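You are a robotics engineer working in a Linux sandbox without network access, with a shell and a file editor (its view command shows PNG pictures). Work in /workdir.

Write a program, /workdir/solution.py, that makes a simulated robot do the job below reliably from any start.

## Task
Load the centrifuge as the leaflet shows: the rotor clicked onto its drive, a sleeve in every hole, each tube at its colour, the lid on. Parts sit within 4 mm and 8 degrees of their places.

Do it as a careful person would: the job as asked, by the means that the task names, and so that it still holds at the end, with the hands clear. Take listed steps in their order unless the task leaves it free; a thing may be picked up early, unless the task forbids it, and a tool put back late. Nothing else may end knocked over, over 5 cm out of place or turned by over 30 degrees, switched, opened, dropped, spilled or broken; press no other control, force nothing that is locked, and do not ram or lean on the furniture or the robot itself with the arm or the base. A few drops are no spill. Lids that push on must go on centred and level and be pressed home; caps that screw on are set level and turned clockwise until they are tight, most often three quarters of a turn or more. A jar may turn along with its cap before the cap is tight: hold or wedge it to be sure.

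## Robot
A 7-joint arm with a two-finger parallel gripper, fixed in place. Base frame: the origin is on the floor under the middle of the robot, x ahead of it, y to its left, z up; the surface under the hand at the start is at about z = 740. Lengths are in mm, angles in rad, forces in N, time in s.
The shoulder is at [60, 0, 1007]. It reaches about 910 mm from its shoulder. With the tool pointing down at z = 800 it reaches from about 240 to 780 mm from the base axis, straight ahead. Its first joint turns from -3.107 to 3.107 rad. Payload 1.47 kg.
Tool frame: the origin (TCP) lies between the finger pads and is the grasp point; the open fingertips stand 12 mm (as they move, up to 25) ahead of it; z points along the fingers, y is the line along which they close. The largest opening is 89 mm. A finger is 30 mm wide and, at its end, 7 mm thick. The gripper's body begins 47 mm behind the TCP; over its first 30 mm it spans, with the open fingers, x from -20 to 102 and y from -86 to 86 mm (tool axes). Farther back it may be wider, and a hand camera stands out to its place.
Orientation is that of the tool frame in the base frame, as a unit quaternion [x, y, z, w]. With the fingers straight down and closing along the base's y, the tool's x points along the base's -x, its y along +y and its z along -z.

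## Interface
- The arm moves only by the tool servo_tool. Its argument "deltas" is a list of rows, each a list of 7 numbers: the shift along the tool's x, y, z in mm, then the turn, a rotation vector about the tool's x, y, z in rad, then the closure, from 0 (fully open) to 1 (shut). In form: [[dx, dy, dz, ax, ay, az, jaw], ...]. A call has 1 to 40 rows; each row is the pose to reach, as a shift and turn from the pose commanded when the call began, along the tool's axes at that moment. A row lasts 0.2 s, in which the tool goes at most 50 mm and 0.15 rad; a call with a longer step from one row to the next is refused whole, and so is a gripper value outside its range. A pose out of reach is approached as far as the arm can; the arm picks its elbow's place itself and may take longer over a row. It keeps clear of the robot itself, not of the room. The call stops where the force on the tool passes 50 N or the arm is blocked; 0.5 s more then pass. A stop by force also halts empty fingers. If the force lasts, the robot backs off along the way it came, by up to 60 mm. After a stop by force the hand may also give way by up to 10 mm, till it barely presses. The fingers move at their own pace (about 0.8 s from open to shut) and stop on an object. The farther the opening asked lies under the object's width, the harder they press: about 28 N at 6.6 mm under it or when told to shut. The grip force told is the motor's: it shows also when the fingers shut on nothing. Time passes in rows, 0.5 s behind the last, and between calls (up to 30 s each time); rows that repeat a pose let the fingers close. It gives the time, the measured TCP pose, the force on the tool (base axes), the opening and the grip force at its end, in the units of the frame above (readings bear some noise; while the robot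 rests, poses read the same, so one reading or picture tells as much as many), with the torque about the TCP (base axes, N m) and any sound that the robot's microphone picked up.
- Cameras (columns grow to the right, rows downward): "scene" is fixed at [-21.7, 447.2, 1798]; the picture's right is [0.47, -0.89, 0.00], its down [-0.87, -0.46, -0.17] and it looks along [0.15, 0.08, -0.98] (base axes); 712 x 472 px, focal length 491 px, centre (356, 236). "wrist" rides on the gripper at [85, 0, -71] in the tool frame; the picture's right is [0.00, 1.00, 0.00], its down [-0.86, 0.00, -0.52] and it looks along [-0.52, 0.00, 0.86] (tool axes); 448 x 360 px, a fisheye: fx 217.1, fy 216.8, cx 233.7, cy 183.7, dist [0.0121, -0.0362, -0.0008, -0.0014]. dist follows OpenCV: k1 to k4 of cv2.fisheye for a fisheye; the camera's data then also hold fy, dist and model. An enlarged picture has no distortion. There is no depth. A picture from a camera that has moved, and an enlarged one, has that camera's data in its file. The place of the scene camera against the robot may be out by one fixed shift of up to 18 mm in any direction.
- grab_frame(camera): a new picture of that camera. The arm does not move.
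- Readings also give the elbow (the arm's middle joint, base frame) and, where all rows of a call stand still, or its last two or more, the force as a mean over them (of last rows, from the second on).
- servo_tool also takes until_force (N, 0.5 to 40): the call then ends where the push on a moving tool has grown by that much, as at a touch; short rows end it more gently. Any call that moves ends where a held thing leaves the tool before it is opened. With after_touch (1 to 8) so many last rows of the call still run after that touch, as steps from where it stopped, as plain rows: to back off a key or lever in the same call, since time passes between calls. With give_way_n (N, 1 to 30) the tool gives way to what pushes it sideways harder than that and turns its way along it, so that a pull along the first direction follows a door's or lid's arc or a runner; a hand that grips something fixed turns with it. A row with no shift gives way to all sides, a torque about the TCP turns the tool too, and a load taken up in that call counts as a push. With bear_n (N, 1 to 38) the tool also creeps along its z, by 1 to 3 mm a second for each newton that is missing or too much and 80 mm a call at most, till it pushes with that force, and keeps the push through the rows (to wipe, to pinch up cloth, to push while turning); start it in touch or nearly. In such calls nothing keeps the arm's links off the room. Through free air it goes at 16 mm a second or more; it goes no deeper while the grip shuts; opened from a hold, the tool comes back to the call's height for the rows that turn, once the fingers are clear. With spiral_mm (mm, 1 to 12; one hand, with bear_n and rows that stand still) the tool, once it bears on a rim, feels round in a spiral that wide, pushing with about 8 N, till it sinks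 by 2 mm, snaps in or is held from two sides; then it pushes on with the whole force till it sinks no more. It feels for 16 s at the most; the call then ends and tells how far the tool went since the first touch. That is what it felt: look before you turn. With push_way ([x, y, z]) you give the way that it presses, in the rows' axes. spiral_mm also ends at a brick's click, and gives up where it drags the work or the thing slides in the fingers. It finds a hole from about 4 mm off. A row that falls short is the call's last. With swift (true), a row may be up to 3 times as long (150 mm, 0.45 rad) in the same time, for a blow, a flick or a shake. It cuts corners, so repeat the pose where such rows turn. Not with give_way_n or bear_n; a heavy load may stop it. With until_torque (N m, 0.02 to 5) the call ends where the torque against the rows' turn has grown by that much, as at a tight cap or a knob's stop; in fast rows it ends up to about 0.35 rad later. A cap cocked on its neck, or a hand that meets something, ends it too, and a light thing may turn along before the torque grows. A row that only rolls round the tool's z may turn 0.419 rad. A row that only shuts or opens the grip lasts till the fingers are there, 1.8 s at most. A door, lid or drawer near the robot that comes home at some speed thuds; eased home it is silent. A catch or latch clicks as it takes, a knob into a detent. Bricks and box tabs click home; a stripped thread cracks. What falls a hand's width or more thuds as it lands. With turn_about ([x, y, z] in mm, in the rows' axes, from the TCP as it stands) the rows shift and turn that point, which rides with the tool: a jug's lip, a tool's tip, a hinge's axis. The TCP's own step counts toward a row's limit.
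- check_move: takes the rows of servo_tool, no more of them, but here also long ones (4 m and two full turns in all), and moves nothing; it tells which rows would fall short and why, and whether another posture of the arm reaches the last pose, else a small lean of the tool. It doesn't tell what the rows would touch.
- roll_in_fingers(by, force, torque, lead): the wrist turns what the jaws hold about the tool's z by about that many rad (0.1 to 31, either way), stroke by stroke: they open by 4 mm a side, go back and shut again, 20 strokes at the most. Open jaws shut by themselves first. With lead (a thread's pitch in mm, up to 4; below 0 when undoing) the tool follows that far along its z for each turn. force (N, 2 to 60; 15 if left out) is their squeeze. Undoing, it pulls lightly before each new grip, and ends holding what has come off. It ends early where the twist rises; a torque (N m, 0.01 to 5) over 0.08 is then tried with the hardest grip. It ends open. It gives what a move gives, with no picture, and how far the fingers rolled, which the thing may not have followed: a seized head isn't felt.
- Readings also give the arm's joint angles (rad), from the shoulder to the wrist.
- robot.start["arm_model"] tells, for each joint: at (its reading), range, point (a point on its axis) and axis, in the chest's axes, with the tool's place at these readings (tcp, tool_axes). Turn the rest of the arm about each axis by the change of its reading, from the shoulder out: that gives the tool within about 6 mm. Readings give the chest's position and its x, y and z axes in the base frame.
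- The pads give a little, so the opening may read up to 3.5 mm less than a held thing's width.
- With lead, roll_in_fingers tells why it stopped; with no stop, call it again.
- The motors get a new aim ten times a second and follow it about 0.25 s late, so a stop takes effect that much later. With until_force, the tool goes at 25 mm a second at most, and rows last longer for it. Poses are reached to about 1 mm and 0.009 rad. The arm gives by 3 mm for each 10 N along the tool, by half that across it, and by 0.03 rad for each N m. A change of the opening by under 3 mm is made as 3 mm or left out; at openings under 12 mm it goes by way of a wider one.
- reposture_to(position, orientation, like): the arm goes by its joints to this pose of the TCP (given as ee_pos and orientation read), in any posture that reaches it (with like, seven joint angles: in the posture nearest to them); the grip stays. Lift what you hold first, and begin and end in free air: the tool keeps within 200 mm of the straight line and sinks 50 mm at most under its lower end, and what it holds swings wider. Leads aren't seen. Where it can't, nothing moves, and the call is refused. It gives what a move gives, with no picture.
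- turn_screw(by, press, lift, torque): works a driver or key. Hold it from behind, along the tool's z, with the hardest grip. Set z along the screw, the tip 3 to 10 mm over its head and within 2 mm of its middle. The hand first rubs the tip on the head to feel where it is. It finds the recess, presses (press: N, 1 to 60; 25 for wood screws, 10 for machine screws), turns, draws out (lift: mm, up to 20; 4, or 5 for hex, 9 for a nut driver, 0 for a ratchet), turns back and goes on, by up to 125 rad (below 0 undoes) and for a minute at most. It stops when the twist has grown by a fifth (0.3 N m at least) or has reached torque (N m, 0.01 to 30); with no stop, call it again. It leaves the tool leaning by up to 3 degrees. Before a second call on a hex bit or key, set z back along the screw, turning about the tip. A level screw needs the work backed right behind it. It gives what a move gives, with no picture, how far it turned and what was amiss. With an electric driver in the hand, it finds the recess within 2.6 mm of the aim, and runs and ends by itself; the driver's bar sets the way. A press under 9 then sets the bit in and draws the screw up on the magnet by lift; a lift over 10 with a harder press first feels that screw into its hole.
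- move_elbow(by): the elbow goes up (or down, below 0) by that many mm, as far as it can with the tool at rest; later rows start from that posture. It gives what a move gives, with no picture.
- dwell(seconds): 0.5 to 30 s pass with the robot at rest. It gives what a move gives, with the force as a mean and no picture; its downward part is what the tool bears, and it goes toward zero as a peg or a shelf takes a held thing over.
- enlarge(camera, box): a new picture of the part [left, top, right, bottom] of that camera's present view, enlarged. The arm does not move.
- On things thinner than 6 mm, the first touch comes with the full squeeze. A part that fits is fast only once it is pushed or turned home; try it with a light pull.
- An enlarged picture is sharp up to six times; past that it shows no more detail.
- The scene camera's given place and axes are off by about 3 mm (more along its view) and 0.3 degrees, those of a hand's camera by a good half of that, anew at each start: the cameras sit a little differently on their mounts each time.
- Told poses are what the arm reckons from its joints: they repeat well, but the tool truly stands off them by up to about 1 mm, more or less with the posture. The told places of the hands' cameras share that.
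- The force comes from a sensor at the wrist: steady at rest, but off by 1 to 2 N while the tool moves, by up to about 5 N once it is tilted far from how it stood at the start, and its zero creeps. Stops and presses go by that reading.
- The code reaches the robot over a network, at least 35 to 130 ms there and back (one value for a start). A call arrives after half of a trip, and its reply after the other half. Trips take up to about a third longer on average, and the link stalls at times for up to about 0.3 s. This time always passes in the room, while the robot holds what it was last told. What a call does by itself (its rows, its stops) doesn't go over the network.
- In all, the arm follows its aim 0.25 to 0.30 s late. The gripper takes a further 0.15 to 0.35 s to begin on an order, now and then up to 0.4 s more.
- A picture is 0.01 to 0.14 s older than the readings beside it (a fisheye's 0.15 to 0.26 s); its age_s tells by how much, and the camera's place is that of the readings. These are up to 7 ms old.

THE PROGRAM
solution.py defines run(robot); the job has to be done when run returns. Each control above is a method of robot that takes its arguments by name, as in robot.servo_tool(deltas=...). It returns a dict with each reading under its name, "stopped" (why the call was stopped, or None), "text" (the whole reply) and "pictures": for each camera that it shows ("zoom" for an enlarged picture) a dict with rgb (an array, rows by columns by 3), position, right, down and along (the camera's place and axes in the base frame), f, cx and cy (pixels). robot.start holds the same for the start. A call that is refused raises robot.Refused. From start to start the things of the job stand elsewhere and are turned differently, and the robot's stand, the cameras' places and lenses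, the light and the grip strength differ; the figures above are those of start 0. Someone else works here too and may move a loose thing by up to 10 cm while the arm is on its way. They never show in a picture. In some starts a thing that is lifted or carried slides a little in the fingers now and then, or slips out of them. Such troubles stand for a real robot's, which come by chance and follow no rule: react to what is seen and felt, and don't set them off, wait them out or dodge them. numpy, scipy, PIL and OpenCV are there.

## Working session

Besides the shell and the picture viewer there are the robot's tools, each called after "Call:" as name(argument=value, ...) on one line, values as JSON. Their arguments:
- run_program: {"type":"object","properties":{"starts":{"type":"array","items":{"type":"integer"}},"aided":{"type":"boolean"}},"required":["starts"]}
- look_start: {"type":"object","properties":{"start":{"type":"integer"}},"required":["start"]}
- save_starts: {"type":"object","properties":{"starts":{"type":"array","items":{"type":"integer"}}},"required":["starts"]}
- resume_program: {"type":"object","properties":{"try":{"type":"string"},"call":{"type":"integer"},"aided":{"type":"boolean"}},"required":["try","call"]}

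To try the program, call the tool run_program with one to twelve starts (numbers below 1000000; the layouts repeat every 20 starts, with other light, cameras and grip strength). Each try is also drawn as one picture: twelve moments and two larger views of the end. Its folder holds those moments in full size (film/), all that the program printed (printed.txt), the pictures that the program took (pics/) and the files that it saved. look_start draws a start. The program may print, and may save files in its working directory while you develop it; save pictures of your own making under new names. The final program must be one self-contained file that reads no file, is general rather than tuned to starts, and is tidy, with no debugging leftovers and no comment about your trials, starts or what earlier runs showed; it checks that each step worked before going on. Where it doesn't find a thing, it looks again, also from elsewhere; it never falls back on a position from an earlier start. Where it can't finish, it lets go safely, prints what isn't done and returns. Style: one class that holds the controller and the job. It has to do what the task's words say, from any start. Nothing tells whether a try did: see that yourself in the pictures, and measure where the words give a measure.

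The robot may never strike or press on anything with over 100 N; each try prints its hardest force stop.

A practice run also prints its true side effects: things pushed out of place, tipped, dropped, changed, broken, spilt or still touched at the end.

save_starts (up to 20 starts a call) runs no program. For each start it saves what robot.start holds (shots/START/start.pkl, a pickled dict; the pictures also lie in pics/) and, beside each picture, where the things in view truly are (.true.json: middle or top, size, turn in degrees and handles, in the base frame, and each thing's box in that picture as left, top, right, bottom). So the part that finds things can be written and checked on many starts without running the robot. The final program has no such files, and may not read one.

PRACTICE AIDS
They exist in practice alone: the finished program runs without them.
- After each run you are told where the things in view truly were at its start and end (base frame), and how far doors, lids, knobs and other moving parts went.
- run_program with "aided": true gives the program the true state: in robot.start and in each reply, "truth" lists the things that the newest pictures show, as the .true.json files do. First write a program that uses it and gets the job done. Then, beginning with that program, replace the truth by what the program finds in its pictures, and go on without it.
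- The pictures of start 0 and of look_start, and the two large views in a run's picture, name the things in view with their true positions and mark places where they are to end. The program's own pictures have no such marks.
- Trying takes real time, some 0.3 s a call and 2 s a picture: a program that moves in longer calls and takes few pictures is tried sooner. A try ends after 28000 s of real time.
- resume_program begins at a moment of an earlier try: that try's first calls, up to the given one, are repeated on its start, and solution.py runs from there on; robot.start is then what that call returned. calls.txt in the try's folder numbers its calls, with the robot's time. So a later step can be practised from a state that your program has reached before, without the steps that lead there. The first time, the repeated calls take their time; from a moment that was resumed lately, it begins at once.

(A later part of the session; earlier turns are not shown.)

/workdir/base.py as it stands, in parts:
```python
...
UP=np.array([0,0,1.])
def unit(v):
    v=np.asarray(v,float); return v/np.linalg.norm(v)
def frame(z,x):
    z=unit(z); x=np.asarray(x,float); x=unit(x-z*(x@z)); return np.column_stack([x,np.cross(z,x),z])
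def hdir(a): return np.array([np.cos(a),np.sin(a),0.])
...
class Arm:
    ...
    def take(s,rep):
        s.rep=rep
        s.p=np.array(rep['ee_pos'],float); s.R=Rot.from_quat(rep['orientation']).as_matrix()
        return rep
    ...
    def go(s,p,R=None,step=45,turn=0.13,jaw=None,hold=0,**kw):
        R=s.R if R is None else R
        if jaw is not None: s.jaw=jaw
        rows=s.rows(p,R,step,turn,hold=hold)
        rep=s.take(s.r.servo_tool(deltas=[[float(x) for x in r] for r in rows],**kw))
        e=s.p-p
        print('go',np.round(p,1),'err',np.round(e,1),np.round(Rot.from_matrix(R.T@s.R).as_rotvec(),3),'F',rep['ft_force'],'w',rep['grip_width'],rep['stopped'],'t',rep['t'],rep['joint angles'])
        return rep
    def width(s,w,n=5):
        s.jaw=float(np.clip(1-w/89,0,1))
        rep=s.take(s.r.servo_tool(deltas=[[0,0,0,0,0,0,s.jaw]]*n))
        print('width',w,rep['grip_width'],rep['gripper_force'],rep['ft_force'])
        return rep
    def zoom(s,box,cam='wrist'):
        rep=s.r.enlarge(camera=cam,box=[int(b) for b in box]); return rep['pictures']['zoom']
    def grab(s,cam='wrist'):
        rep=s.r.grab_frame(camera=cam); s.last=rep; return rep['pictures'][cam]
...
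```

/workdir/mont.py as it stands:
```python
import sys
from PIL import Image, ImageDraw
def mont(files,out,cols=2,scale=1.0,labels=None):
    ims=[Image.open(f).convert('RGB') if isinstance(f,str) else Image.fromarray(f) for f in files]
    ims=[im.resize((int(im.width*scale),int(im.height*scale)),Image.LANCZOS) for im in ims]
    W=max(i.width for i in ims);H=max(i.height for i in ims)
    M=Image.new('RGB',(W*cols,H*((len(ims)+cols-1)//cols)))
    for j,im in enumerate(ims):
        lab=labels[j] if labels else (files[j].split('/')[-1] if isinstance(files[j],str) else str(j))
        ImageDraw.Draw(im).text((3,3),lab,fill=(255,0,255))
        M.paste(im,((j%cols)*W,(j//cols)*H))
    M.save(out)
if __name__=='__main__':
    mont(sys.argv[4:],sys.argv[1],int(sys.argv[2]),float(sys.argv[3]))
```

View /workdir/tmp/a.png

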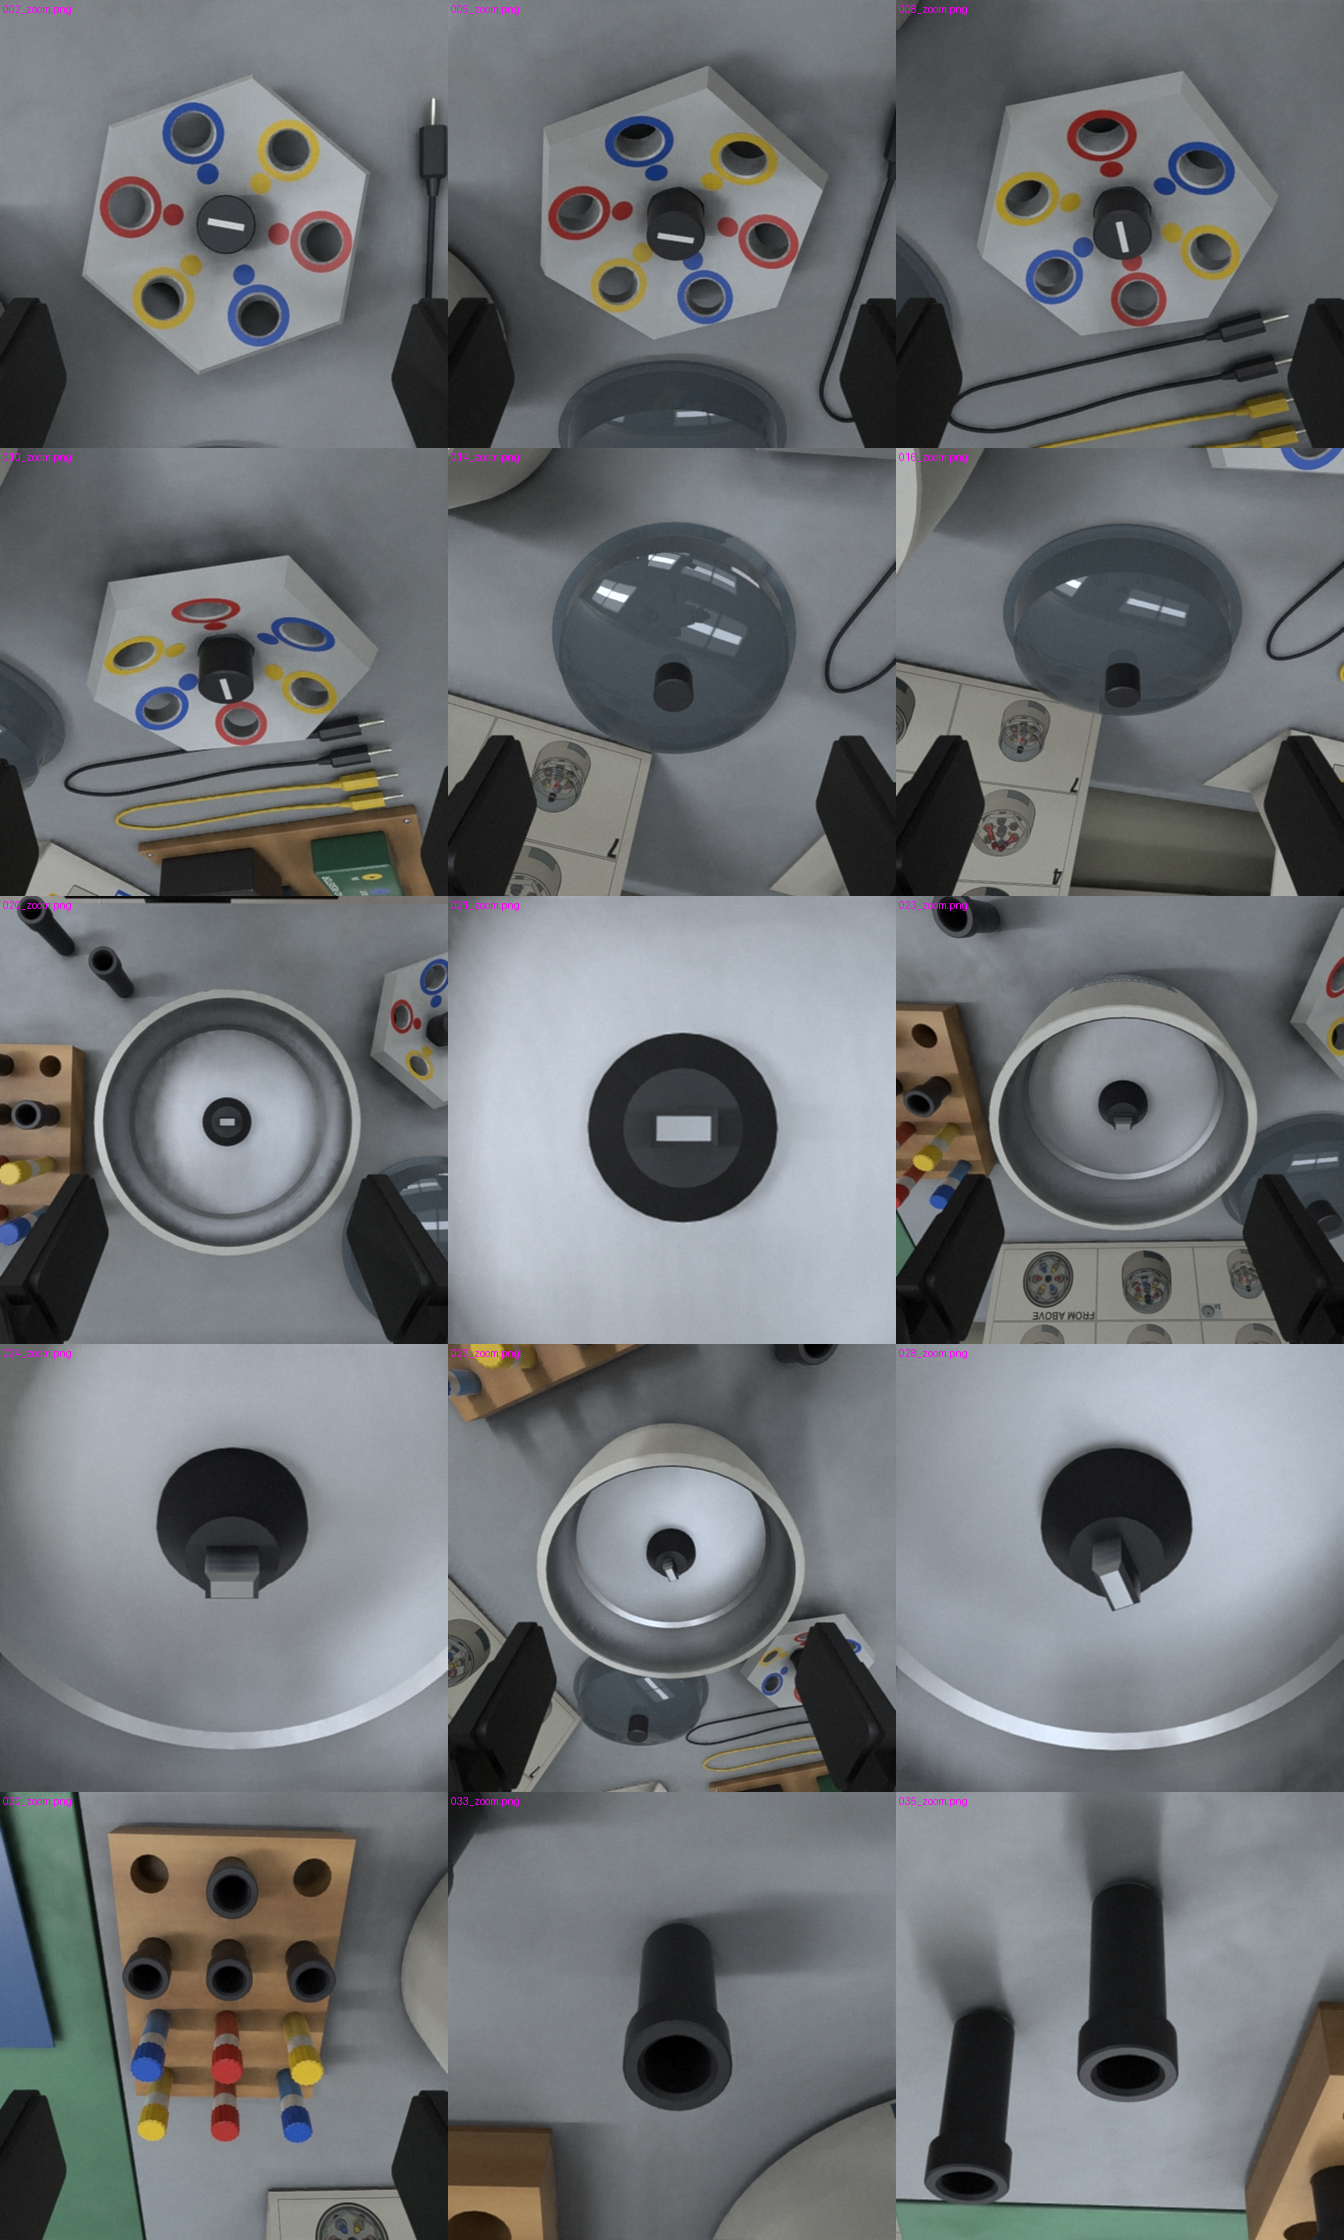

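```bash
cd /workdir; cat > dev.py <<'E'
import numpy as np, cv2, json, pickle, glob
from PIL import Image
from scipy.optimize import least_squares
from scipy.spatial.transform import Rotation as Rot
from mont import mont
def load(path):
    path=path.replace('.png','')
    d=json.load(open(path+'.json'))
    d={k:(np.array(v) if isinstance(v,list) else v) for k,v in d.items()}
    d['rgb']=np.array(Image.open(path+'.png').convert('RGB')); return d
def proj(c,P):
    P=np.asarray(P,float)-c['position']
    x,y,z=P@c['right'],P@c['down'],P@c['along']
    return np.stack([c['cx']+c['f']*x/z,c['cy']+c['f']*y/z],-1)
def ray(c,uv):
    uv=np.asarray(uv,float)
    return c['along']+((uv[...,0]-c['cx'])/c['f'])[...,None]*c['right']+((uv[...,1]-c['cy'])/c['f'])[...,None]*c['down']
def onplane(c,uv,p0,n=(0,0,1.)):
    n=np.asarray(n,float); p0=np.array([0,0,p0],float) if np.isscalar(p0) else np.asarray(p0,float)
    d=ray(c,uv); t=((p0-c['position'])@n)/(d@n); return c['position']+t[...,None]*d
def circ(c,n,r,k=90):
    n=np.asarray(n,float);n=n/np.linalg.norm(n); a=np.cross(n,[1,0.1,0.01]);a/=np.linalg.norm(a);b=np.cross(n,a)
    t=np.linspace(0,2*np.pi,k,endpoint=False)[:,None]; return np.asarray(c)+r*(np.cos(t)*a+np.sin(t)*b)
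def draw(c,curves,s=2):
    im=cv2.resize(c['rgb'],None,fx=s,fy=s,interpolation=cv2.INTER_CUBIC)
    for P in curves:
        for u in (proj(c,P)+0.0)*s-0.5:
            if np.all(np.abs(u)<5000): im[int(round(u[1]))%im.shape[0],int(round(u[0]))%im.shape[1]]=(0,255,0)
    return im
E
cat runs/003_start13/pics/002_zoom.json; echo; cat runs/003_start13/pics/003_wrist.json; echo; cat > tmp/fit1.py <<'E'
import sys; sys.path.insert(0,'/workdir')
from dev import *
from skimage import measure
E
python3 -c "import skimage" ; python3 -c "import matplotlib; print(matplotlib.__version__)"
cat > tmp/fit1.py <<'E'
import sys; sys.path.insert(0,'/workdir')
from dev import *
cs=[load(f'runs/003_start13/pics/{n:03d}_zoom') for n in (2,5,8,10)]
S=4
obs=[]
for i,c in enumerate(cs):
    im=cv2.resize(c['rgb'].astype(np.float32),None,fx=S,fy=S,interpolation=cv2.INTER_CUBIC)
    ch=im.max(2)-im.min(2)
    m=(ch>55).astype(np.uint8)
    co,h=cv2.findContours(m,cv2.RETR_CCOMP,cv2.CHAIN_APPROX_NONE)
    for k,x in enumerate(co):
        if len(x)<100: continue
        uv=(x[:,0]+.5)/S
        P=onplane(c,uv,765.)
        cen=P.mean(0); d=cen[:2]-[352,294]; r=np.hypot(*d)
        if r>70: continue
        kind='dot' if r<38 else ('in' if h[0][k][3]>=0 else 'out')
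        j=round((np.degrees(np.arctan2(d[1],d[0]))+100)/60)%6
        obs.append((i,kind,j,uv[::8]))
print(len(obs))
def res(p):
    cx,cy,yaw,r,z,t,ro,ri,rd,ds=p[:10]
    out=[]
    for i,kind,j,uv in obs:
        a=yaw+j*np.pi/3; e=np.array([np.cos(a),np.sin(a),0])
        n=-e*np.sin(t)+np.array([0,0,1])*np.cos(t); s=e*np.cos(t)+np.array([0,0,1])*np.sin(t)
        C=np.array([cx,cy,z])+r*e
        if i: C=C+np.r_[p[8+2*i:10+2*i],0]
        P=onplane(cs[i],uv,C,n)
        if kind=='dot': out.append(np.linalg.norm(P-(C-ds*s),axis=1)-rd)
        else: out.append(np.linalg.norm(P-C,axis=1)-(ro if kind=='out' else ri))
    return np.concatenate(out)
p=np.r_[352,294,np.radians(-100),50,765,0.35,16,12,5,22,np.zeros(6)]
r=least_squares(lambda p:np.r_[res(p),p[10:]*1],p,loss='soft_l1',f_scale=.2)
print(np.round(r.x,2),np.degrees(r.x[[2,5]]),np.median(np.abs(r.fun)))
E
python3 tmp/fit1.py
```

```text
{"position": [352.5, 293.5, 1000.3], "right": [0.0005, 1.0, -0.001], "down": [1.0, -0.0005, 0.0013], "along": [0.0012, -0.001, -1.0], "f": 430.8, "cx": 224.3, "cy": 223.2, "age_s": 0.22}
{"position": [352.5, 293.5, 1000.3], "right": [0.0006, 1.0, -0.0009], "down": [1.0, -0.0006, 0.0013], "along": [0.0012, -0.0009, -1.0], "f": 217.1, "cx": 233.7, "cy": 183.7, "fy": 216.8, "dist": [0.0121, -0.0362, -0.0008, -0.0014], "model": "fisheye", "age_s": 0.247}
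67
[ 3.5345e+02  2.9417e+02 -1.7500e+00  5.0410e+01  7.7368e+02  4.3000e-01
  1.6070e+01  1.2220e+01  5.5700e+00  2.3060e+01 -9.0000e-02  6.5000e-01
 -1.4900e+00 -2.4000e-01 -1.7600e+00 -2.7000e-01] [-100.28006564   24.72712201] 0.13796228243882958Traceback (most recent call last):
  File "<string>", line 1, in <module>
    import skimage
ModuleNotFoundError: No module named 'skimage'
Traceback (most recent call last):
  File "<string>", line 1, in <module>
    import matplotlib; print(matplotlib.__version__)
    ^^^^^^^^^^^^^^^^^
ModuleNotFoundError: No module named 'matplotlib'
```

```bash
cd /workdir; cat > tmp/fit2.py <<'E'
import sys; sys.path.insert(0,'/workdir')
from dev import *
np.set_printoptions(suppress=True,precision=2)
L=lambda n:load(f'runs/003_start13/pics/{n:03d}_zoom')
def tri(cs,uvs):
    A=np.zeros((3,3));b=np.zeros(3)
    for c,uv in zip(cs,uvs):
        d=ray(c,np.array(uv));d/=np.linalg.norm(d);M=np.eye(3)-np.outer(d,d);A+=M;b+=M@c['position']
    P=np.linalg.solve(A,b); return P,[np.round(proj(c,P)-uv,1) for c,uv in zip(cs,uvs)]
# white bar
def bright(c,uv,rad=14):
    g=c['rgb'].astype(np.float32).mean(2); S=4
    g=cv2.resize(g,None,fx=S,fy=S,interpolation=cv2.INTER_CUBIC)
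    x,y=int(uv[0]*S),int(uv[1]*S); v=g[y,x]
    n,lab=cv2.connectedComponents((g>v*0.68).astype(np.uint8))
    ys,xs=np.nonzero(lab==lab[y,x]); return np.c_[xs+.5,ys+.5]/S
cs=[L(n) for n in (2,5,8,10)]
pts=[bright(c,u) for c,u in zip(cs,[(226,224),(228,238),(226,237),(226,241)])]
P,e=tri(cs,[p.mean(0) for p in pts]);print('bar',P,e)
for c,p in zip(cs,pts): print(cv2.minAreaRect(onplane(c,p,P[2])[:,:2].astype(np.float32)))
cs=[L(n) for n in (21,28)]
pts=[bright(c,u) for c,u in zip(cs,[(235,232),(223,246)])]
P,e=tri(cs,[p.mean(0) for p in pts]);print('key',P,e)
for c,p in zip(cs,pts): print(cv2.minAreaRect(onplane(c,p,P[2])[:,:2].astype(np.float32)))
ims=[]
def C(x,y,z,r): return circ([x,y,z],[0,0,1],r,60)
ims.append(draw(L(8),[C(352,294,782,14),C(352,294,760,14)]))
ims.append(draw(L(10),[C(352,294,782,14),C(352,294,760,14)]))
ims.append(draw(L(23),[C(445,75,852,100),C(445,75,852,93),C(445,75,740,100)]))
ims.append(draw(L(35),[C(304,-34,802,13),C(304,-34,802,9),C(304,-34,790,13),C(304,-34,740,11)]))
mont(ims,'tmp/a.png',2,1)
E
python3 tmp/fit2.py
```

```text
bar [352.76 294.42 782.45] [array([ 0.5, -1.4]), array([-0.6, -1.7]), array([-1.1,  0.9]), array([-1.3,  0.5])]
((353.4347229003906, 294.1271057128906), (18.605947494506836, 3.3913793563842773), 79.84650421142578)
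((353.80621337890625, 294.7698669433594), (18.635276794433594, 3.4381988048553467), 79.59812927246094)
((352.1161804199219, 294.34375), (18.685489654541016, 3.4019477367401123), 79.69164276123047)
((351.9709777832031, 294.5049133300781), (18.814258575439453, 3.458014726638794), 79.84207153320312)
key [447.5   75.81 800.6 ] [array([-1.4,  3.4]), array([3., 0.])]
((446.6849060058594, 76.11792755126953), (12.594322204589844, 5.745819568634033), 89.97657012939453)
((454.46868896484375, 93.65986633300781), (153.69937133789062, 139.46502685546875), 68.33698272705078)
```

View /workdir/tmp/a.png

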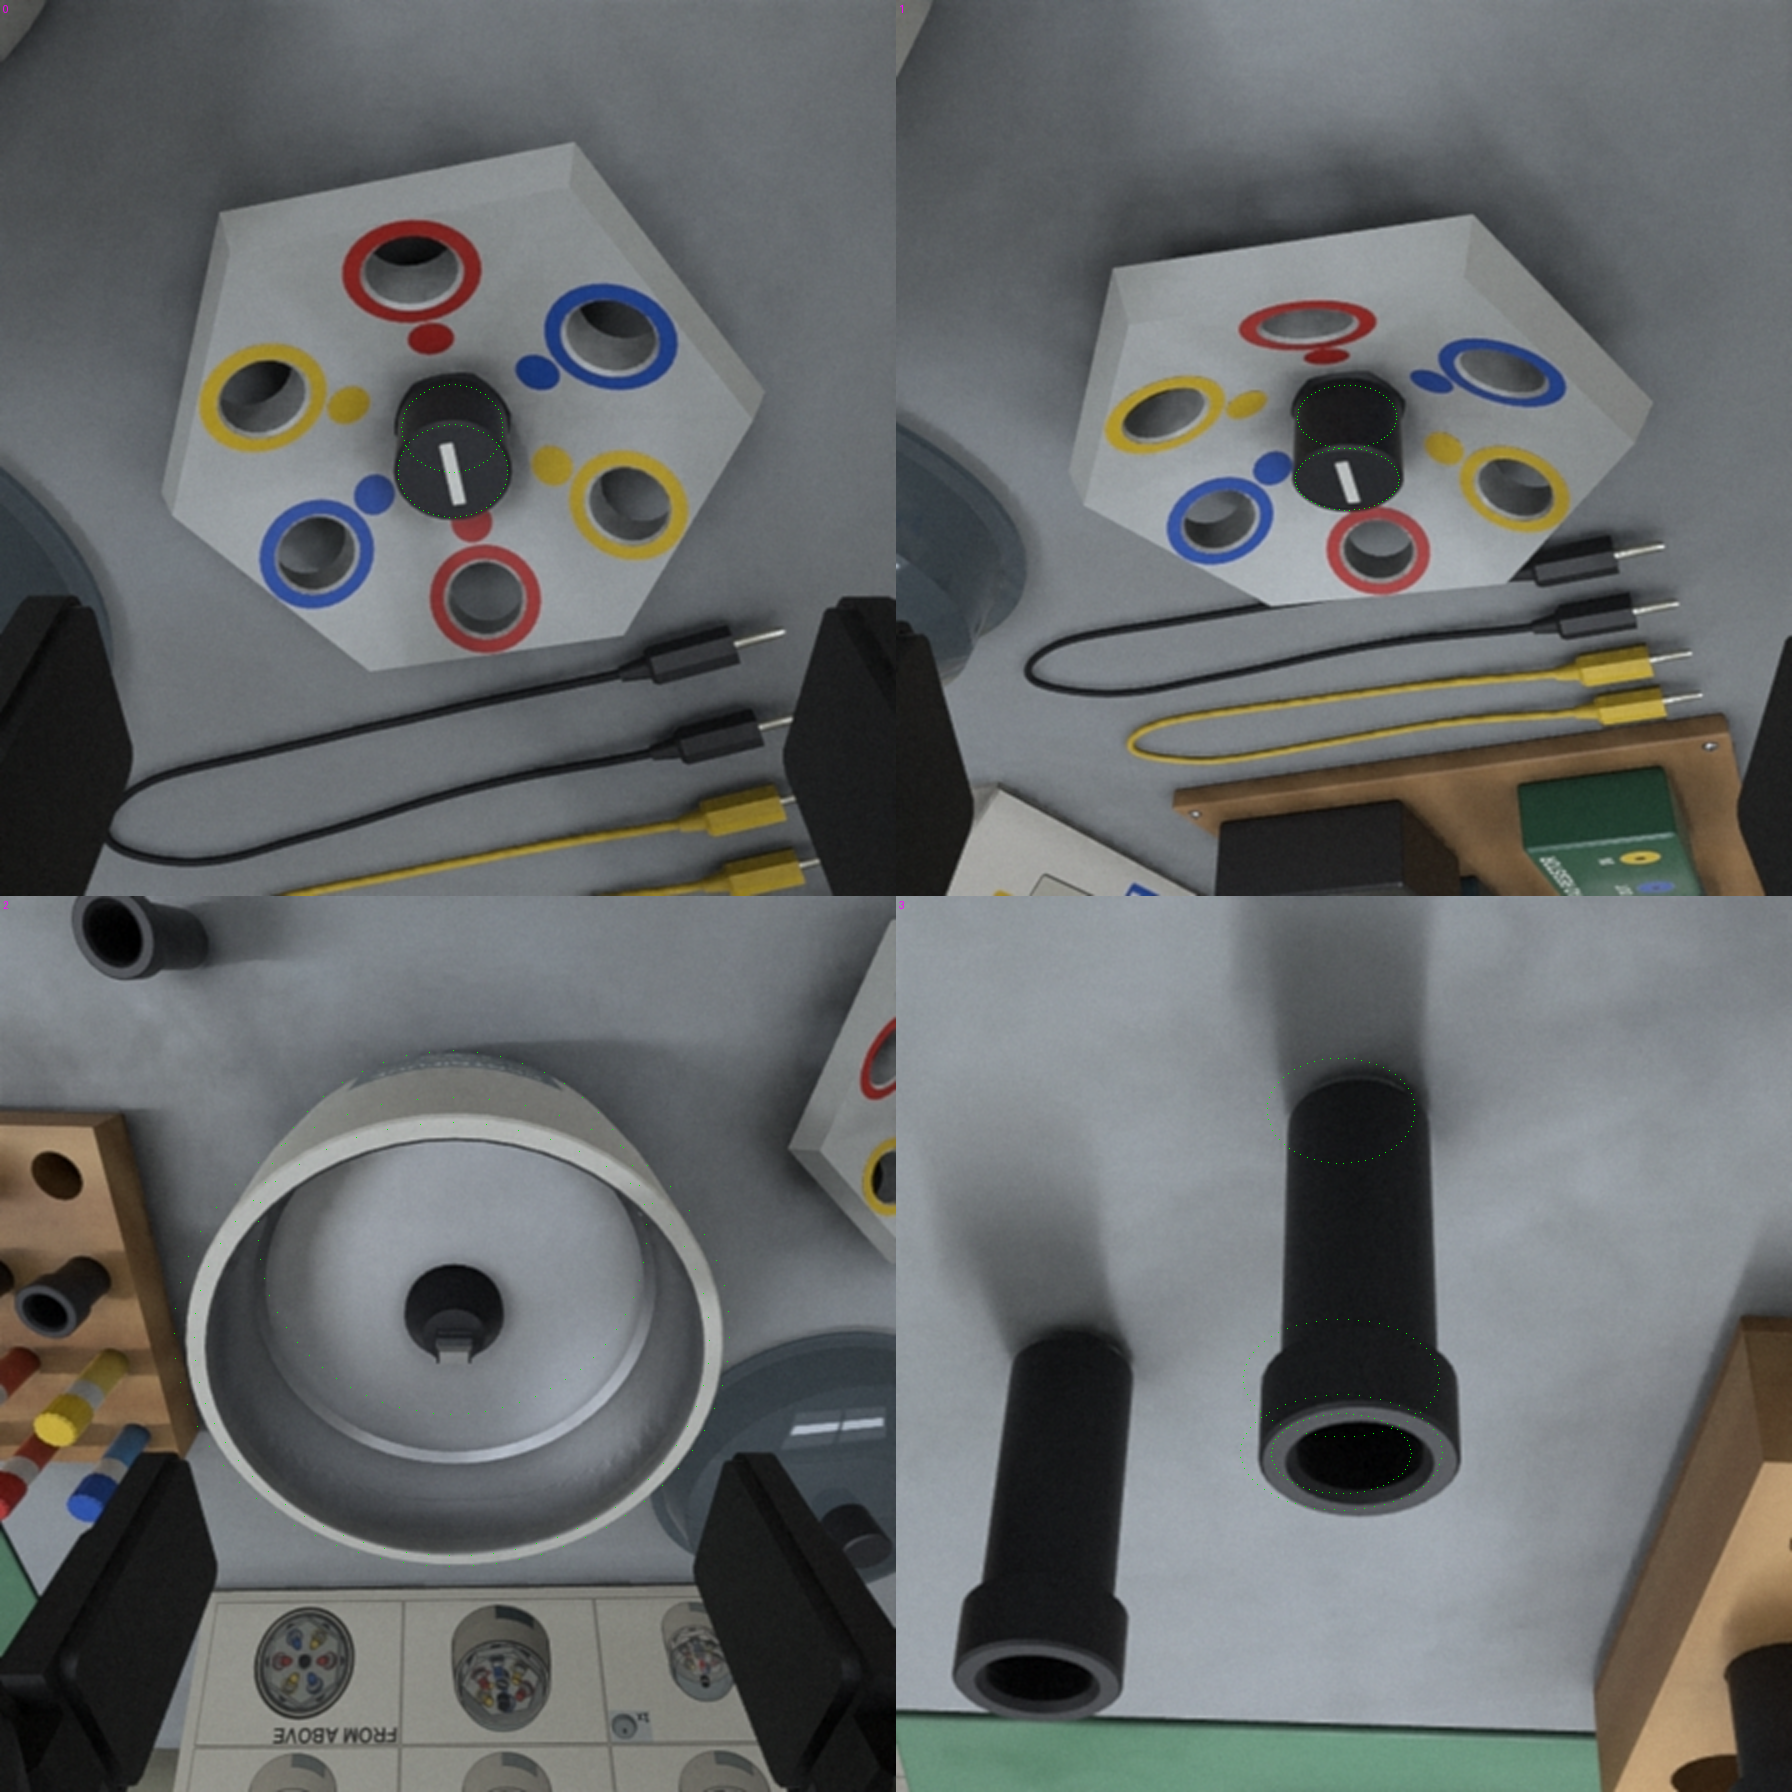

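```bash
cd /workdir; cat >> base.py <<'E'
class Kin:
    def __init__(s,start):
        m=start['arm_model']; s.q0=np.array(m['at']); s.lim=np.array(m['range'])
        o=np.array(start['chest position']); A=np.array(start['chest axes']).T
        s.pt=np.array(m['point'])@A.T+o; s.ax=np.array([unit(a) for a in np.array(m['axis'])@A.T])
        s.tcp=A@np.array(m['tcp'])+o; s.R0=Rot.from_matrix(A@np.array(m['tool_axes']).T).as_matrix()
    def fk(s,q):
        R=np.eye(3);t=np.zeros(3);P=[];A=[]
        for i in range(7):
            P.append(R@s.pt[i]+t);A.append(R@s.ax[i])
            Ri=cv2.Rodrigues(s.ax[i]*(q[i]-s.q0[i]))[0]
            t=t+R@(s.pt[i]-Ri@s.pt[i]);R=R@Ri
        return R@s.tcp+t,R@s.R0,np.array(P),np.array(A)
    def ik(s,p,R):
        az=np.arctan2(p[1],p[0]-60); q7=(az-np.arctan2(R[1,0],R[0,0])+np.pi)%(2*np.pi)-np.pi
        q=np.array([az,0.1,0,1.6,0,1.4,q7])
        for it in range(40):
            pc,Rc,P,A=s.fk(q)
            e=np.r_[(p-pc)/300,cv2.Rodrigues(R@Rc.T)[0].ravel()]
            J=np.vstack([np.cross(A,pc-P).T/300,A.T]); J[:,2]=0
            if np.linalg.norm(e)<1e-4: break
            d=J.T@np.linalg.solve(J@J.T+1e-3*np.eye(6),e); q=q+d*min(1,0.4/np.abs(d).max())
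        q[6]=(q[6]+np.pi)%(2*np.pi)-np.pi
        return q,np.linalg.norm(e)
def repost(a,p,R):
    q,e=a.kin.ik(np.asarray(p,float),R)
    t=a.rep['t']
    rep=a.take(a.r.reposture_to(position=[float(x) for x in p],orientation=[float(x) for x in Rot.from_matrix(R).as_quat()],like=[float(x) for x in q]))
    print('repost',np.round(p,1),'err',np.round(a.p-p,1),np.round(Rot.from_matrix(R.T@a.R).as_rotvec(),3),'dt',round(rep['t']-t,1),np.round(q,2),rep['joint angles'],rep['stopped'])
def tell(a,*names):
    a.grab('scene')
    for t in a.last['truth']:
        if any(n in t['name'] for n in names): print('   T',t['name'],t['centre'],t['yaw'],t['tilt'],t['foot_top_z'])
def short(rep): print('   >>',' | '.join(l for l in rep['text'].split('\n') if not l.startswith(('chest','elbow','joint','orient'))))
E
cat base.py > solution.py; cat >> solution.py <<'E'
def run(robot):
    a=Arm(robot); a.kin=Kin(robot.start)
    DOWN=-UP
    rotor=np.array([352,294,0.]); bowl=np.array([445,75,0.])
    R=frame(DOWN,hdir(np.radians(-10)))
    repost(a,rotor+UP*950,R)
    a.width(50)
    a.go(rotor+UP*850,R)
    a.go(rotor+UP*830,R,hold=1)
    a.go(rotor+UP*790,R,step=15,hold=1)
    a.grab(); a.zoom([134,110,334,310])
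    a.width(0,6); short(a.rep)
    a.go(rotor+UP*950,R,hold=3); short(a.rep)
    a.grab(); a.zoom([134,110,334,310])
    R=frame(DOWN,hdir(0))
    a.go(bowl+UP*950,R,hold=1)
    a.go(bowl+UP*880,R,hold=1)
    a.go(bowl+UP*865,R,hold=2)
    tell(a,'rotor')
    a.go(bowl+UP*810,R,step=3,until_force=4); short(a.rep)
    tell(a,'rotor')
    for k in range(3):
        a.go(a.p-UP*20,R,step=2,until_force=15); short(a.rep)
        tell(a,'rotor')
        if a.rep['ft_force'][2]>20: break
    a.go(a.p+UP*12,R,step=2,until_force=25); short(a.rep)
    tell(a,'rotor')
    a.width(45)
    a.go(bowl+UP*930,R,hold=1)
    a.grab(); a.zoom([134,84,334,284])
    tell(a,'rotor')
E
```

```text
(no output)
```

Call:
run_program(starts=[13], aided=true)

```text
start 13: the program ran to its end; ended at 33 s after 30 calls; force stops 0; side effects: none; picture: runs/004_start13/film.png
truly, at the start (base frame, mm): tube sleeve middle [304.0, -34.0, 771.0], turned -177.0 degrees; red sample tube middle [535.0, -146.0, 785.0], turned -91.0 degrees; tube sleeve middle [391.0, -143.0, 775.0], turned -91.0 degrees; yellow sample tube middle [487.0, -99.0, 785.0], turned -91.0 degrees; tube sleeve middle [259.0, -97.0, 771.0], turned 15.0 degrees; blue sample tube middle [486.0, -191.0, 785.0], turned -91.0 degrees; tube sleeve middle [439.0, -98.0, 775.0], turned -91.0 degrees; red sample tube middle [487.0, -145.0, 785.0], turned -91.0 degrees; tube sleeve middle [439.0, -144.0, 775.0], turned -91.0 degrees; yellow sample tube middle [534.0, -192.0, 785.0], turned -91.0 degrees; tube sleeve middle [438.0, -190.0, 775.0], turned -91.0 degrees; blue sample tube middle [535.0, -100.0, 785.0], turned -91.0 degrees; centrifuge lid middle [575.0, 291.0, 777.0], turned -90.0 degrees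; centrifuge rotor middle [352.0, 294.0, 761.0], turned -100.0 degrees; bench centrifuge middle [445.0, 75.0, 796.0], turned -90.0 degrees; centrifuge tube rack middle [463.0, -145.0, 755.0], turned -91.0 degrees
truly, at the end (base frame, mm): tube sleeve middle [304.0, -34.0, 771.0], turned -177.0 degrees; red sample tube middle [535.0, -146.0, 785.0], turned -91.0 degrees; tube sleeve middle [391.0, -143.0, 775.0], turned -91.0 degrees; yellow sample tube middle [487.0, -99.0, 785.0], turned -91.0 degrees; tube sleeve middle [259.0, -97.0, 771.0], turned 15.0 degrees; blue sample tube middle [486.0, -191.0, 785.0], turned -91.0 degrees; tube sleeve middle [439.0, -98.0, 775.0], turned -91.0 degrees; red sample tube middle [487.0, -145.0, 785.0], turned -91.0 degrees; tube sleeve middle [439.0, -144.0, 775.0], turned -91.0 degrees; yellow sample tube middle [534.0, -192.0, 785.0], turned -91.0 degrees; tube sleeve middle [438.0, -190.0, 775.0], turned -91.0 degrees; blue sample tube middle [535.0, -100.0, 785.0], turned -91.0 degrees; centrifuge lid middle [575.0, 291.0, 777.0], turned -90.0 degrees; centrifuge rotor middle [445.0, 75.0, 837.0], turned -90.0 degrees; bench centrifuge middle [445.0, 75.0, 796.0], turned -90.0 degrees; centrifuge tube rack middle [463.0, -145.0, 755.0], turned -91.0 degrees
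s much as was asked; the commanded pose now lies on the row's line, as far along as the tool got t 23.5 [0.483, -0.106, -0.291, 2.471, -0.045, 0.773, 0.222]
   >> t: 23.5 | ee_pos: [445.6, 75.1, 865.9] | ft_force: [-1.2, -0.2, 1.0] | wrist_torque: [-0.02, -0.04, -0.01] | grip_width: 29.9 | gripper_force: 27.4 | stopped in row 4: the force on the tool changed by as much as was asked; the commanded pose now lies on the row's line, as far along as the tool got
   T centrifuge rotor [445.0, 75.0, 837.0] -90.0 0 [816.0, 858.0]
go [445.6  75.1 845.9] err [-0.1  0.  20. ] [-0.002  0.    -0.006] F [-0.9, -0.5, 0.7] w 29.9 stopped in row 5: the force on the tool changed by as much as was asked; the commanded pose now lies on the row's line, as far along as the tool got t 25.4 [0.482, -0.106, -0.29, 2.471, -0.045, 0.773, 0.222]
   >> t: 25.4 | ee_pos: [445.5, 75.1, 865.9] | ft_force: [-0.9, -0.5, 0.7] | wrist_torque: [0.02, -0.05, 0.0] | grip_width: 29.9 | gripper_force: 27.7 | stopped in row 5: the force on the tool changed by as much as was asked; the commanded pose now lies on the row's line, as far along as the tool got
   T centrifuge rotor [445.0, 75.0, 837.0] -90.0 0 [816.0, 858.0]
go [445.5  75.1 845.9] err [ 0.  0. 20.] [-0.002  0.    -0.002] F [-0.9, -0.1, 0.5] w 29.9 stopped in row 5: the force on the tool changed by as much as was asked; the commanded pose now lies on the row's line, as far along as the tool got t 27.2 [0.48, -0.106, -0.286, 2.471, -0.045, 0.775, 0.225]
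   >> t: 27.2 | ee_pos: [445.5, 75.1, 865.9] | ft_force: [-0.9, -0.1, 0.5] | wrist_torque: [-0.04, -0.05, 0.0] | grip_width: 29.9 | gripper_force: 28.1 | stopped in row 5: the force on the tool changed by as much as was asked; the commanded pose now lies on the row's line, as far along as the tool got
   T centrifuge rotor [445.0, 75.0, 837.0] -90.0 0 [816.0, 858.0]
go [445.5  75.1 877.9] err [-0.2 -0.2 -0.2] [ 0.006 -0.004 -0.002] F [-0.4, -0.2, -2.0] w 29.9 None t 29.4 [0.478, -0.131, -0.286, 2.456, -0.042, 0.815, 0.222]
   >> t: 29.4 | ee_pos: [445.3, 74.9, 877.7] | ft_force: [-0.4, -0.2, -2.0] | wrist_torque: [0.02, -0.06, -0.01] | grip_width: 29.9 | gripper_force: 27.8
   T centrifuge rotor [445.0, 75.0, 849.0] -90.0 0 [827.0, 871.0]
width 45 45.2 0.1 [-0.4, -0.1, 0.0]
go [445.  75. 930.] err [-0.7  0.1  0.3] [0.004 0.006 0.008] F [-0.6, 0.0, 0.0] w 45.2 None t 32.9 [0.468, -0.229, -0.265, 2.386, -0.068, 0.972, 0.255]
   T centrifuge rotor [445.0, 75.0, 837.0] -90.0 0 [816.0, 858.0]
```

```bash
cd /workdir; d=$(ls -d runs/* | tail -1); cut -c1-330 $d/printed.txt; cat $d/calls.txt | tail -3; python3 mont.py tmp/a.png 3 1 $d/pics/*zoom.png $(ls $d/pics/*wrist.png | tail -3)
```

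```text
repost [352. 294. 950.] err [-0.2 -0.3 -0.1] [-0.004  0.    -0.004] dt 4.6 [ 0.79 -0.16  0.    2.27 -0.    1.04  0.96] [0.771, -0.162, 0.017, 2.267, 0.0, 1.04, 0.958] None
width 50 50.0 0.0 [-0.3, 0.0, 0.1]
go [352. 294. 850.] err [0.6 1.  0.2] [-0.004  0.    -0.006] F [0.0, 0.3, 0.5] w 50.0 None t 8.1 [0.759, 0.003, 0.031, 2.405, -0.003, 0.737, 0.962]
go [352. 294. 830.] err [-0.8 -0.1  0.3] [ 0.008 -0.001  0.004] F [-0.4, 0.1, 0.4] w 50.0 None t 9.1 [0.756, 0.037, 0.031, 2.438, 0.009, 0.66, 0.958]
go [352. 294. 790.] err [0.  0.  0.2] [0.002 0.004 0.004] F [-0.2, 0.1, 0.1] w 50.0 None t 10.6 [0.756, 0.143, 0.031, 2.454, -0.014, 0.541, 0.977]
width 0 29.9 28.3 [-0.4, -0.1, 0.1]
   >> t: 13.3 | ee_pos: [351.9, 293.9, 789.9] | ft_force: [-0.4, -0.1, 0.1] | mean force: [-0.33, 0.03, 0.17] | wrist_torque: [-0.05, -0.01, -0.01] | grip_width: 29.9 | gripper_force: 28.3
go [352. 294. 950.] err [ 1.3 -0.7 -0.4] [ 0.001 -0.006 -0.006] F [-0.2, 0.1, -2.3] w 29.9 None t 15.3 [0.737, -0.159, 0.045, 2.265, 0.016, 1.038, 0.942]
   >> t: 15.3 | ee_pos: [353.3, 293.3, 949.6] | ft_force: [-0.2, 0.1, -2.3] | mean force: [-0.57, -0.12, -1.52] | wrist_torque: [-0.01, -0.02, -0.01] | grip_width: 29.9 | gripper_force: 28.3
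go [445.  75. 950.] err [-0.5  0.1  0.7] [-0.002  0.     0.004] F [-0.3, 0.2, -2.0] w 29.9 None t 17.8 [0.492, -0.251, -0.281, 2.342, -0.082, 1.042, 0.265]
go [445.  75. 880.] err [-0.1  0.1 -0.1] [-0.002  0.002  0.004] F [-0.4, 0.0, -2.1] w 29.9 None t 19.3 [0.487, -0.14, -0.291, 2.456, -0.056, 0.819, 0.241]
go [445.  75. 865.] err [0.3 0.1 1. ] [-0.002  0.002 -0.006] F [-0.1, -0.4, -0.5] w 29.9 None t 20.6 [0.487, -0.108, -0.293, 2.473, -0.047, 0.771, 0.223]
   T centrifuge rotor [445.0, 75.0, 837.0] -90.0 0 [816.0, 858.0]
go [445.  75. 810.] err [ 0.1  0.1 56. ] [-0.002  0.    -0.006] F [-0.6, 0.0, -1.5] w 29.9 stopped in row 2: the force on the tool changed by as much as was asked; the commanded pose now lies on the row's line, as far along as the tool got t 21.9 [0.485, -0.108, -0.291, 2.471, -0.047, 0.775, 0.223]
   >> t: 21.9 | ee_pos: [445.1, 75.1, 866.0] | ft_force: [-0.6, 0.0, -1.5] | wrist_torque: [0.0, -0.1, 0.0] | grip_width: 29.9 | gripper_force: 27.9 | stopped in row 2: the force on the tool changed by as much as was asked; the commanded pose now lies on the row's line, as far along as the tool got
   T centrifuge rotor [445.0, 75.0, 837.0] -90.0 0 [816.0, 859.0]
go [445.1  75.1 846. ] err [ 0.5  0.  19.9] [-0.002  0.    -0.006] F [-1.2, -0.2, 1.0] w 29.9 stopped in row 4: the force on the tool changed by as much as was asked; the commanded pose now lies on the row's line, as far along as the tool got t 23.5 [0.483, -0.106, -0.291, 2.471, -0.045, 0.773, 0.222]
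   >> t: 23.5 | ee_pos: [445.6, 75.1, 865.9] | ft_force: [-1.2, -0.2, 1.0] | wrist_torque: [-0.02, -0.04, -0.01] | grip_width: 29.9 | gripper_force: 27.4 | stopped in row 4: the force on the tool changed by as much as was asked; the commanded pose now lies on the row's line, as far along as the tool got
   T centrifuge rotor [445.0, 75.0, 837.0] -90.0 0 [816.0, 858.0]
go [445.6  75.1 845.9] err [-0.1  0.  20. ] [-0.002  0.    -0.006] F [-0.9, -0.5, 0.7] w 29.9 stopped in row 5: the force on the tool changed by as much as was asked; the commanded pose now lies on the row's line, as far along as the tool got t 25.4 [0.482, -0.106, -0.29, 2.471, -0.045, 0.773, 0.222]
   >> t: 25.4 | ee_pos: [445.5, 75.1, 865.9] | ft_force: [-0.9, -0.5, 0.7] | wrist_torque: [0.02, -0.05, 0.0] | grip_width: 29.9 | gripper_force: 27.7 | stopped in row 5: the force on the tool changed by as much as was asked; the commanded pose now lies on the row's line, as far along as the tool got
   T centrifuge rotor [445.0, 75.0, 837.0] -90.0 0 [816.0, 858.0]
go [445.5  75.1 845.9] err [ 0.  0. 20.] [-0.002  0.    -0.002] F [-0.9, -0.1, 0.5] w 29.9 stopped in row 5: the force on the tool changed by as much as was asked; the commanded pose now lies on the row's line, as far along as the tool got t 27.2 [0.48, -0.106, -0.286, 2.471, -0.045, 0.775, 0.225]
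   >> t: 27.2 | ee_pos: [445.5, 75.1, 865.9] | ft_force: [-0.9, -0.1, 0.5] | wrist_torque: [-0.04, -0.05, 0.0] | grip_width: 29.9 | gripper_force: 28.1 | stopped in row 5: the force on the tool changed by as much as was asked; the commanded pose now lies on the row's line, as far along as the tool got
   T centrifuge rotor [445.0, 75.0, 837.0] -90.0 0 [816.0, 858.0]
go [445.5  75.1 877.9] err [-0.2 -0.2 -0.2] [ 0.006 -0.004 -0.002] F [-0.4, -0.2, -2.0] w 29.9 None t 29.4 [0.478, -0.131, -0.286, 2.456, -0.042, 0.815, 0.222]
   >> t: 29.4 | ee_pos: [445.3, 74.9, 877.7] | ft_force: [-0.4, -0.2, -2.0] | wrist_torque: [0.02, -0.06, -0.01] | grip_width: 29.9 | gripper_force: 27.8
   T centrifuge rotor [445.0, 75.0, 849.0] -90.0 0 [827.0, 871.0]
width 45 45.2 0.1 [-0.4, -0.1, 0.0]
go [445.  75. 930.] err [-0.7  0.1  0.3] [0.004 0.006 0.008] F [-0.6, 0.0, 0.0] w 45.2 None t 32.9 [0.468, -0.229, -0.265, 2.386, -0.068, 0.972, 0.255]
   T centrifuge rotor [445.0, 75.0, 837.0] -90.0 0 [816.0, 858.0]
28 33.1 s grab_frame
29 33.2 s enlarge
30 33.3 s grab_frame
```

View /workdir/tmp/a.png

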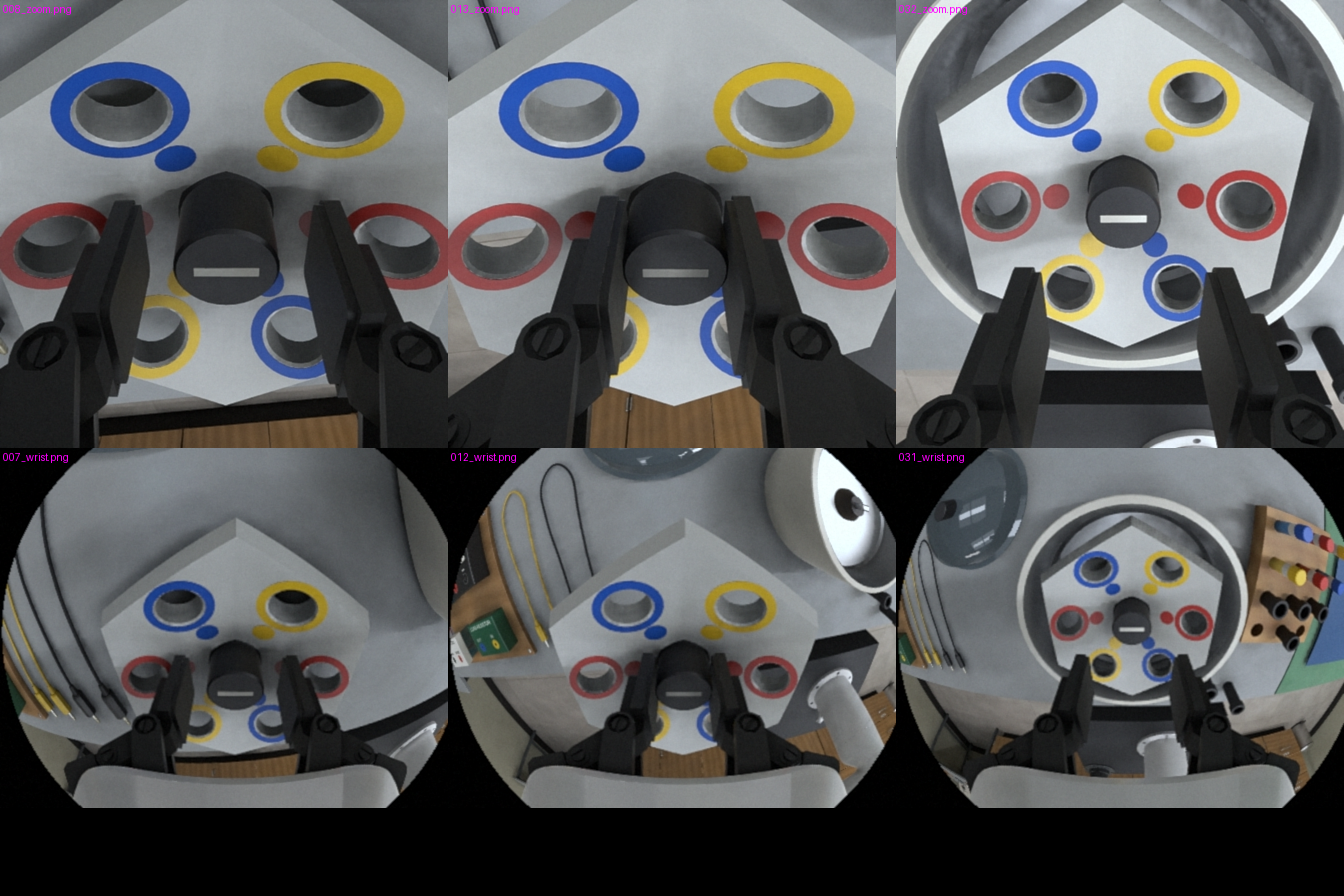

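```bash
cd /workdir; sed -i "s/rep\['stopped'\],'t'/(rep['stopped'] or '')[:50],'t'/; s/,rep\['joint angles'\])$/)/" base.py; sed -i "s/print('   >>',' | '.join(l for l in rep\['text'\].split('\\\\n') if not l.startswith(('chest','elbow','joint','orient'))))/print('   >>',' | '.join(l[:150] for l in rep['text'].split('\\\\n') if not l.startswith(('chest','elbow','joint','orient','t:','ee_','ft_','grip','stopped in row'))))/" base.py; tail -1 base.py; sed -n 12,18p runs/004_start13/calls.txt
cat >> base.py <<'E'
import sys,io,builtins
_log=open('log.txt','w')
def print(*a,**k): builtins.print(*a,file=_log,flush=True)
E
cat base.py > solution.py; cat >> solution.py <<'E'
def run(robot):
    a=Arm(robot); a.jaw=1.
    R=frame(-UP,hdir(0)); bowl=np.array([445,75,0.])
    for f in (22,30,38):
        a.go(a.p-UP*25,R,step=2,until_force=f); short(a.rep)
        tell(a,'rotor')
        if a.p[2]<862: break
    a.go(a.p+UP*6,R,step=1,until_force=8); short(a.rep)
    tell(a,'rotor')
    a.width(45)
    a.go(bowl+UP*930,R,hold=1)
    a.grab(); a.zoom([134,84,334,284])
    tell(a,'rotor')
E
```

```text
def short(rep): print('   >>',' | '.join(l[:150] for l in rep['text'].split('\n') if not l.startswith(('chest','elbow','joint','orient','t:','ee_','ft_','grip','stopped in row'))))
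12 17.8 s servo_tool
13 19.3 s servo_tool
14 20.6 s servo_tool
15 20.8 s grab_frame
16 21.9 s servo_tool
17 22.0 s grab_frame
18 23.5 s servo_tool
```

Call:
resume_program(try="runs/004_start13", call=16, aided=true)

```text
start 13: the program ran to its end; ended at 35 s after 13 calls; force stops 0; side effects: none; picture: runs/005_start13/film.png
truly, at the start (base frame, mm): tube sleeve middle [304.0, -34.0, 771.0], turned -177.0 degrees; red sample tube middle [535.0, -146.0, 785.0], turned -91.0 degrees; tube sleeve middle [391.0, -143.0, 775.0], turned -91.0 degrees; yellow sample tube middle [487.0, -99.0, 785.0], turned -91.0 degrees; tube sleeve middle [259.0, -97.0, 771.0], turned 15.0 degrees; blue sample tube middle [486.0, -191.0, 785.0], turned -91.0 degrees; tube sleeve middle [439.0, -98.0, 775.0], turned -91.0 degrees; red sample tube middle [487.0, -145.0, 785.0], turned -91.0 degrees; tube sleeve middle [439.0, -144.0, 775.0], turned -91.0 degrees; yellow sample tube middle [534.0, -192.0, 785.0], turned -91.0 degrees; tube sleeve middle [438.0, -190.0, 775.0], turned -91.0 degrees; blue sample tube middle [535.0, -100.0, 785.0], turned -91.0 degrees; centrifuge lid middle [575.0, 291.0, 777.0], turned -90.0 degrees; centrifuge rotor middle [352.0, 294.0, 761.0], turned -100.0 degrees; bench centrifuge middle [445.0, 75.0, 796.0], turned -90.0 degrees; centrifuge tube rack middle [463.0, -145.0, 755.0], turned -91.0 degrees
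truly, at the end (base frame, mm): tube sleeve middle [304.0, -34.0, 771.0], turned -177.0 degrees; red sample tube middle [535.0, -146.0, 785.0], turned -91.0 degrees; tube sleeve middle [391.0, -143.0, 775.0], turned -91.0 degrees; yellow sample tube middle [487.0, -99.0, 785.0], turned -91.0 degrees; tube sleeve middle [259.0, -97.0, 771.0], turned 15.0 degrees; blue sample tube middle [486.0, -191.0, 785.0], turned -91.0 degrees; tube sleeve middle [439.0, -98.0, 775.0], turned -91.0 degrees; red sample tube middle [487.0, -145.0, 785.0], turned -91.0 degrees; tube sleeve middle [439.0, -144.0, 775.0], turned -91.0 degrees; yellow sample tube middle [534.0, -192.0, 785.0], turned -91.0 degrees; tube sleeve middle [438.0, -190.0, 775.0], turned -91.0 degrees; blue sample tube middle [535.0, -100.0, 785.0], turned -91.0 degrees; centrifuge lid middle [575.0, 291.0, 777.0], turned -90.0 degrees; centrifuge rotor middle [445.0, 75.0, 836.0], turned -90.0 degrees; bench centrifuge middle [445.0, 75.0, 796.0], turned -90.0 degrees; centrifuge tube rack middle [463.0, -145.0, 755.0], turned -91.0 degrees
```

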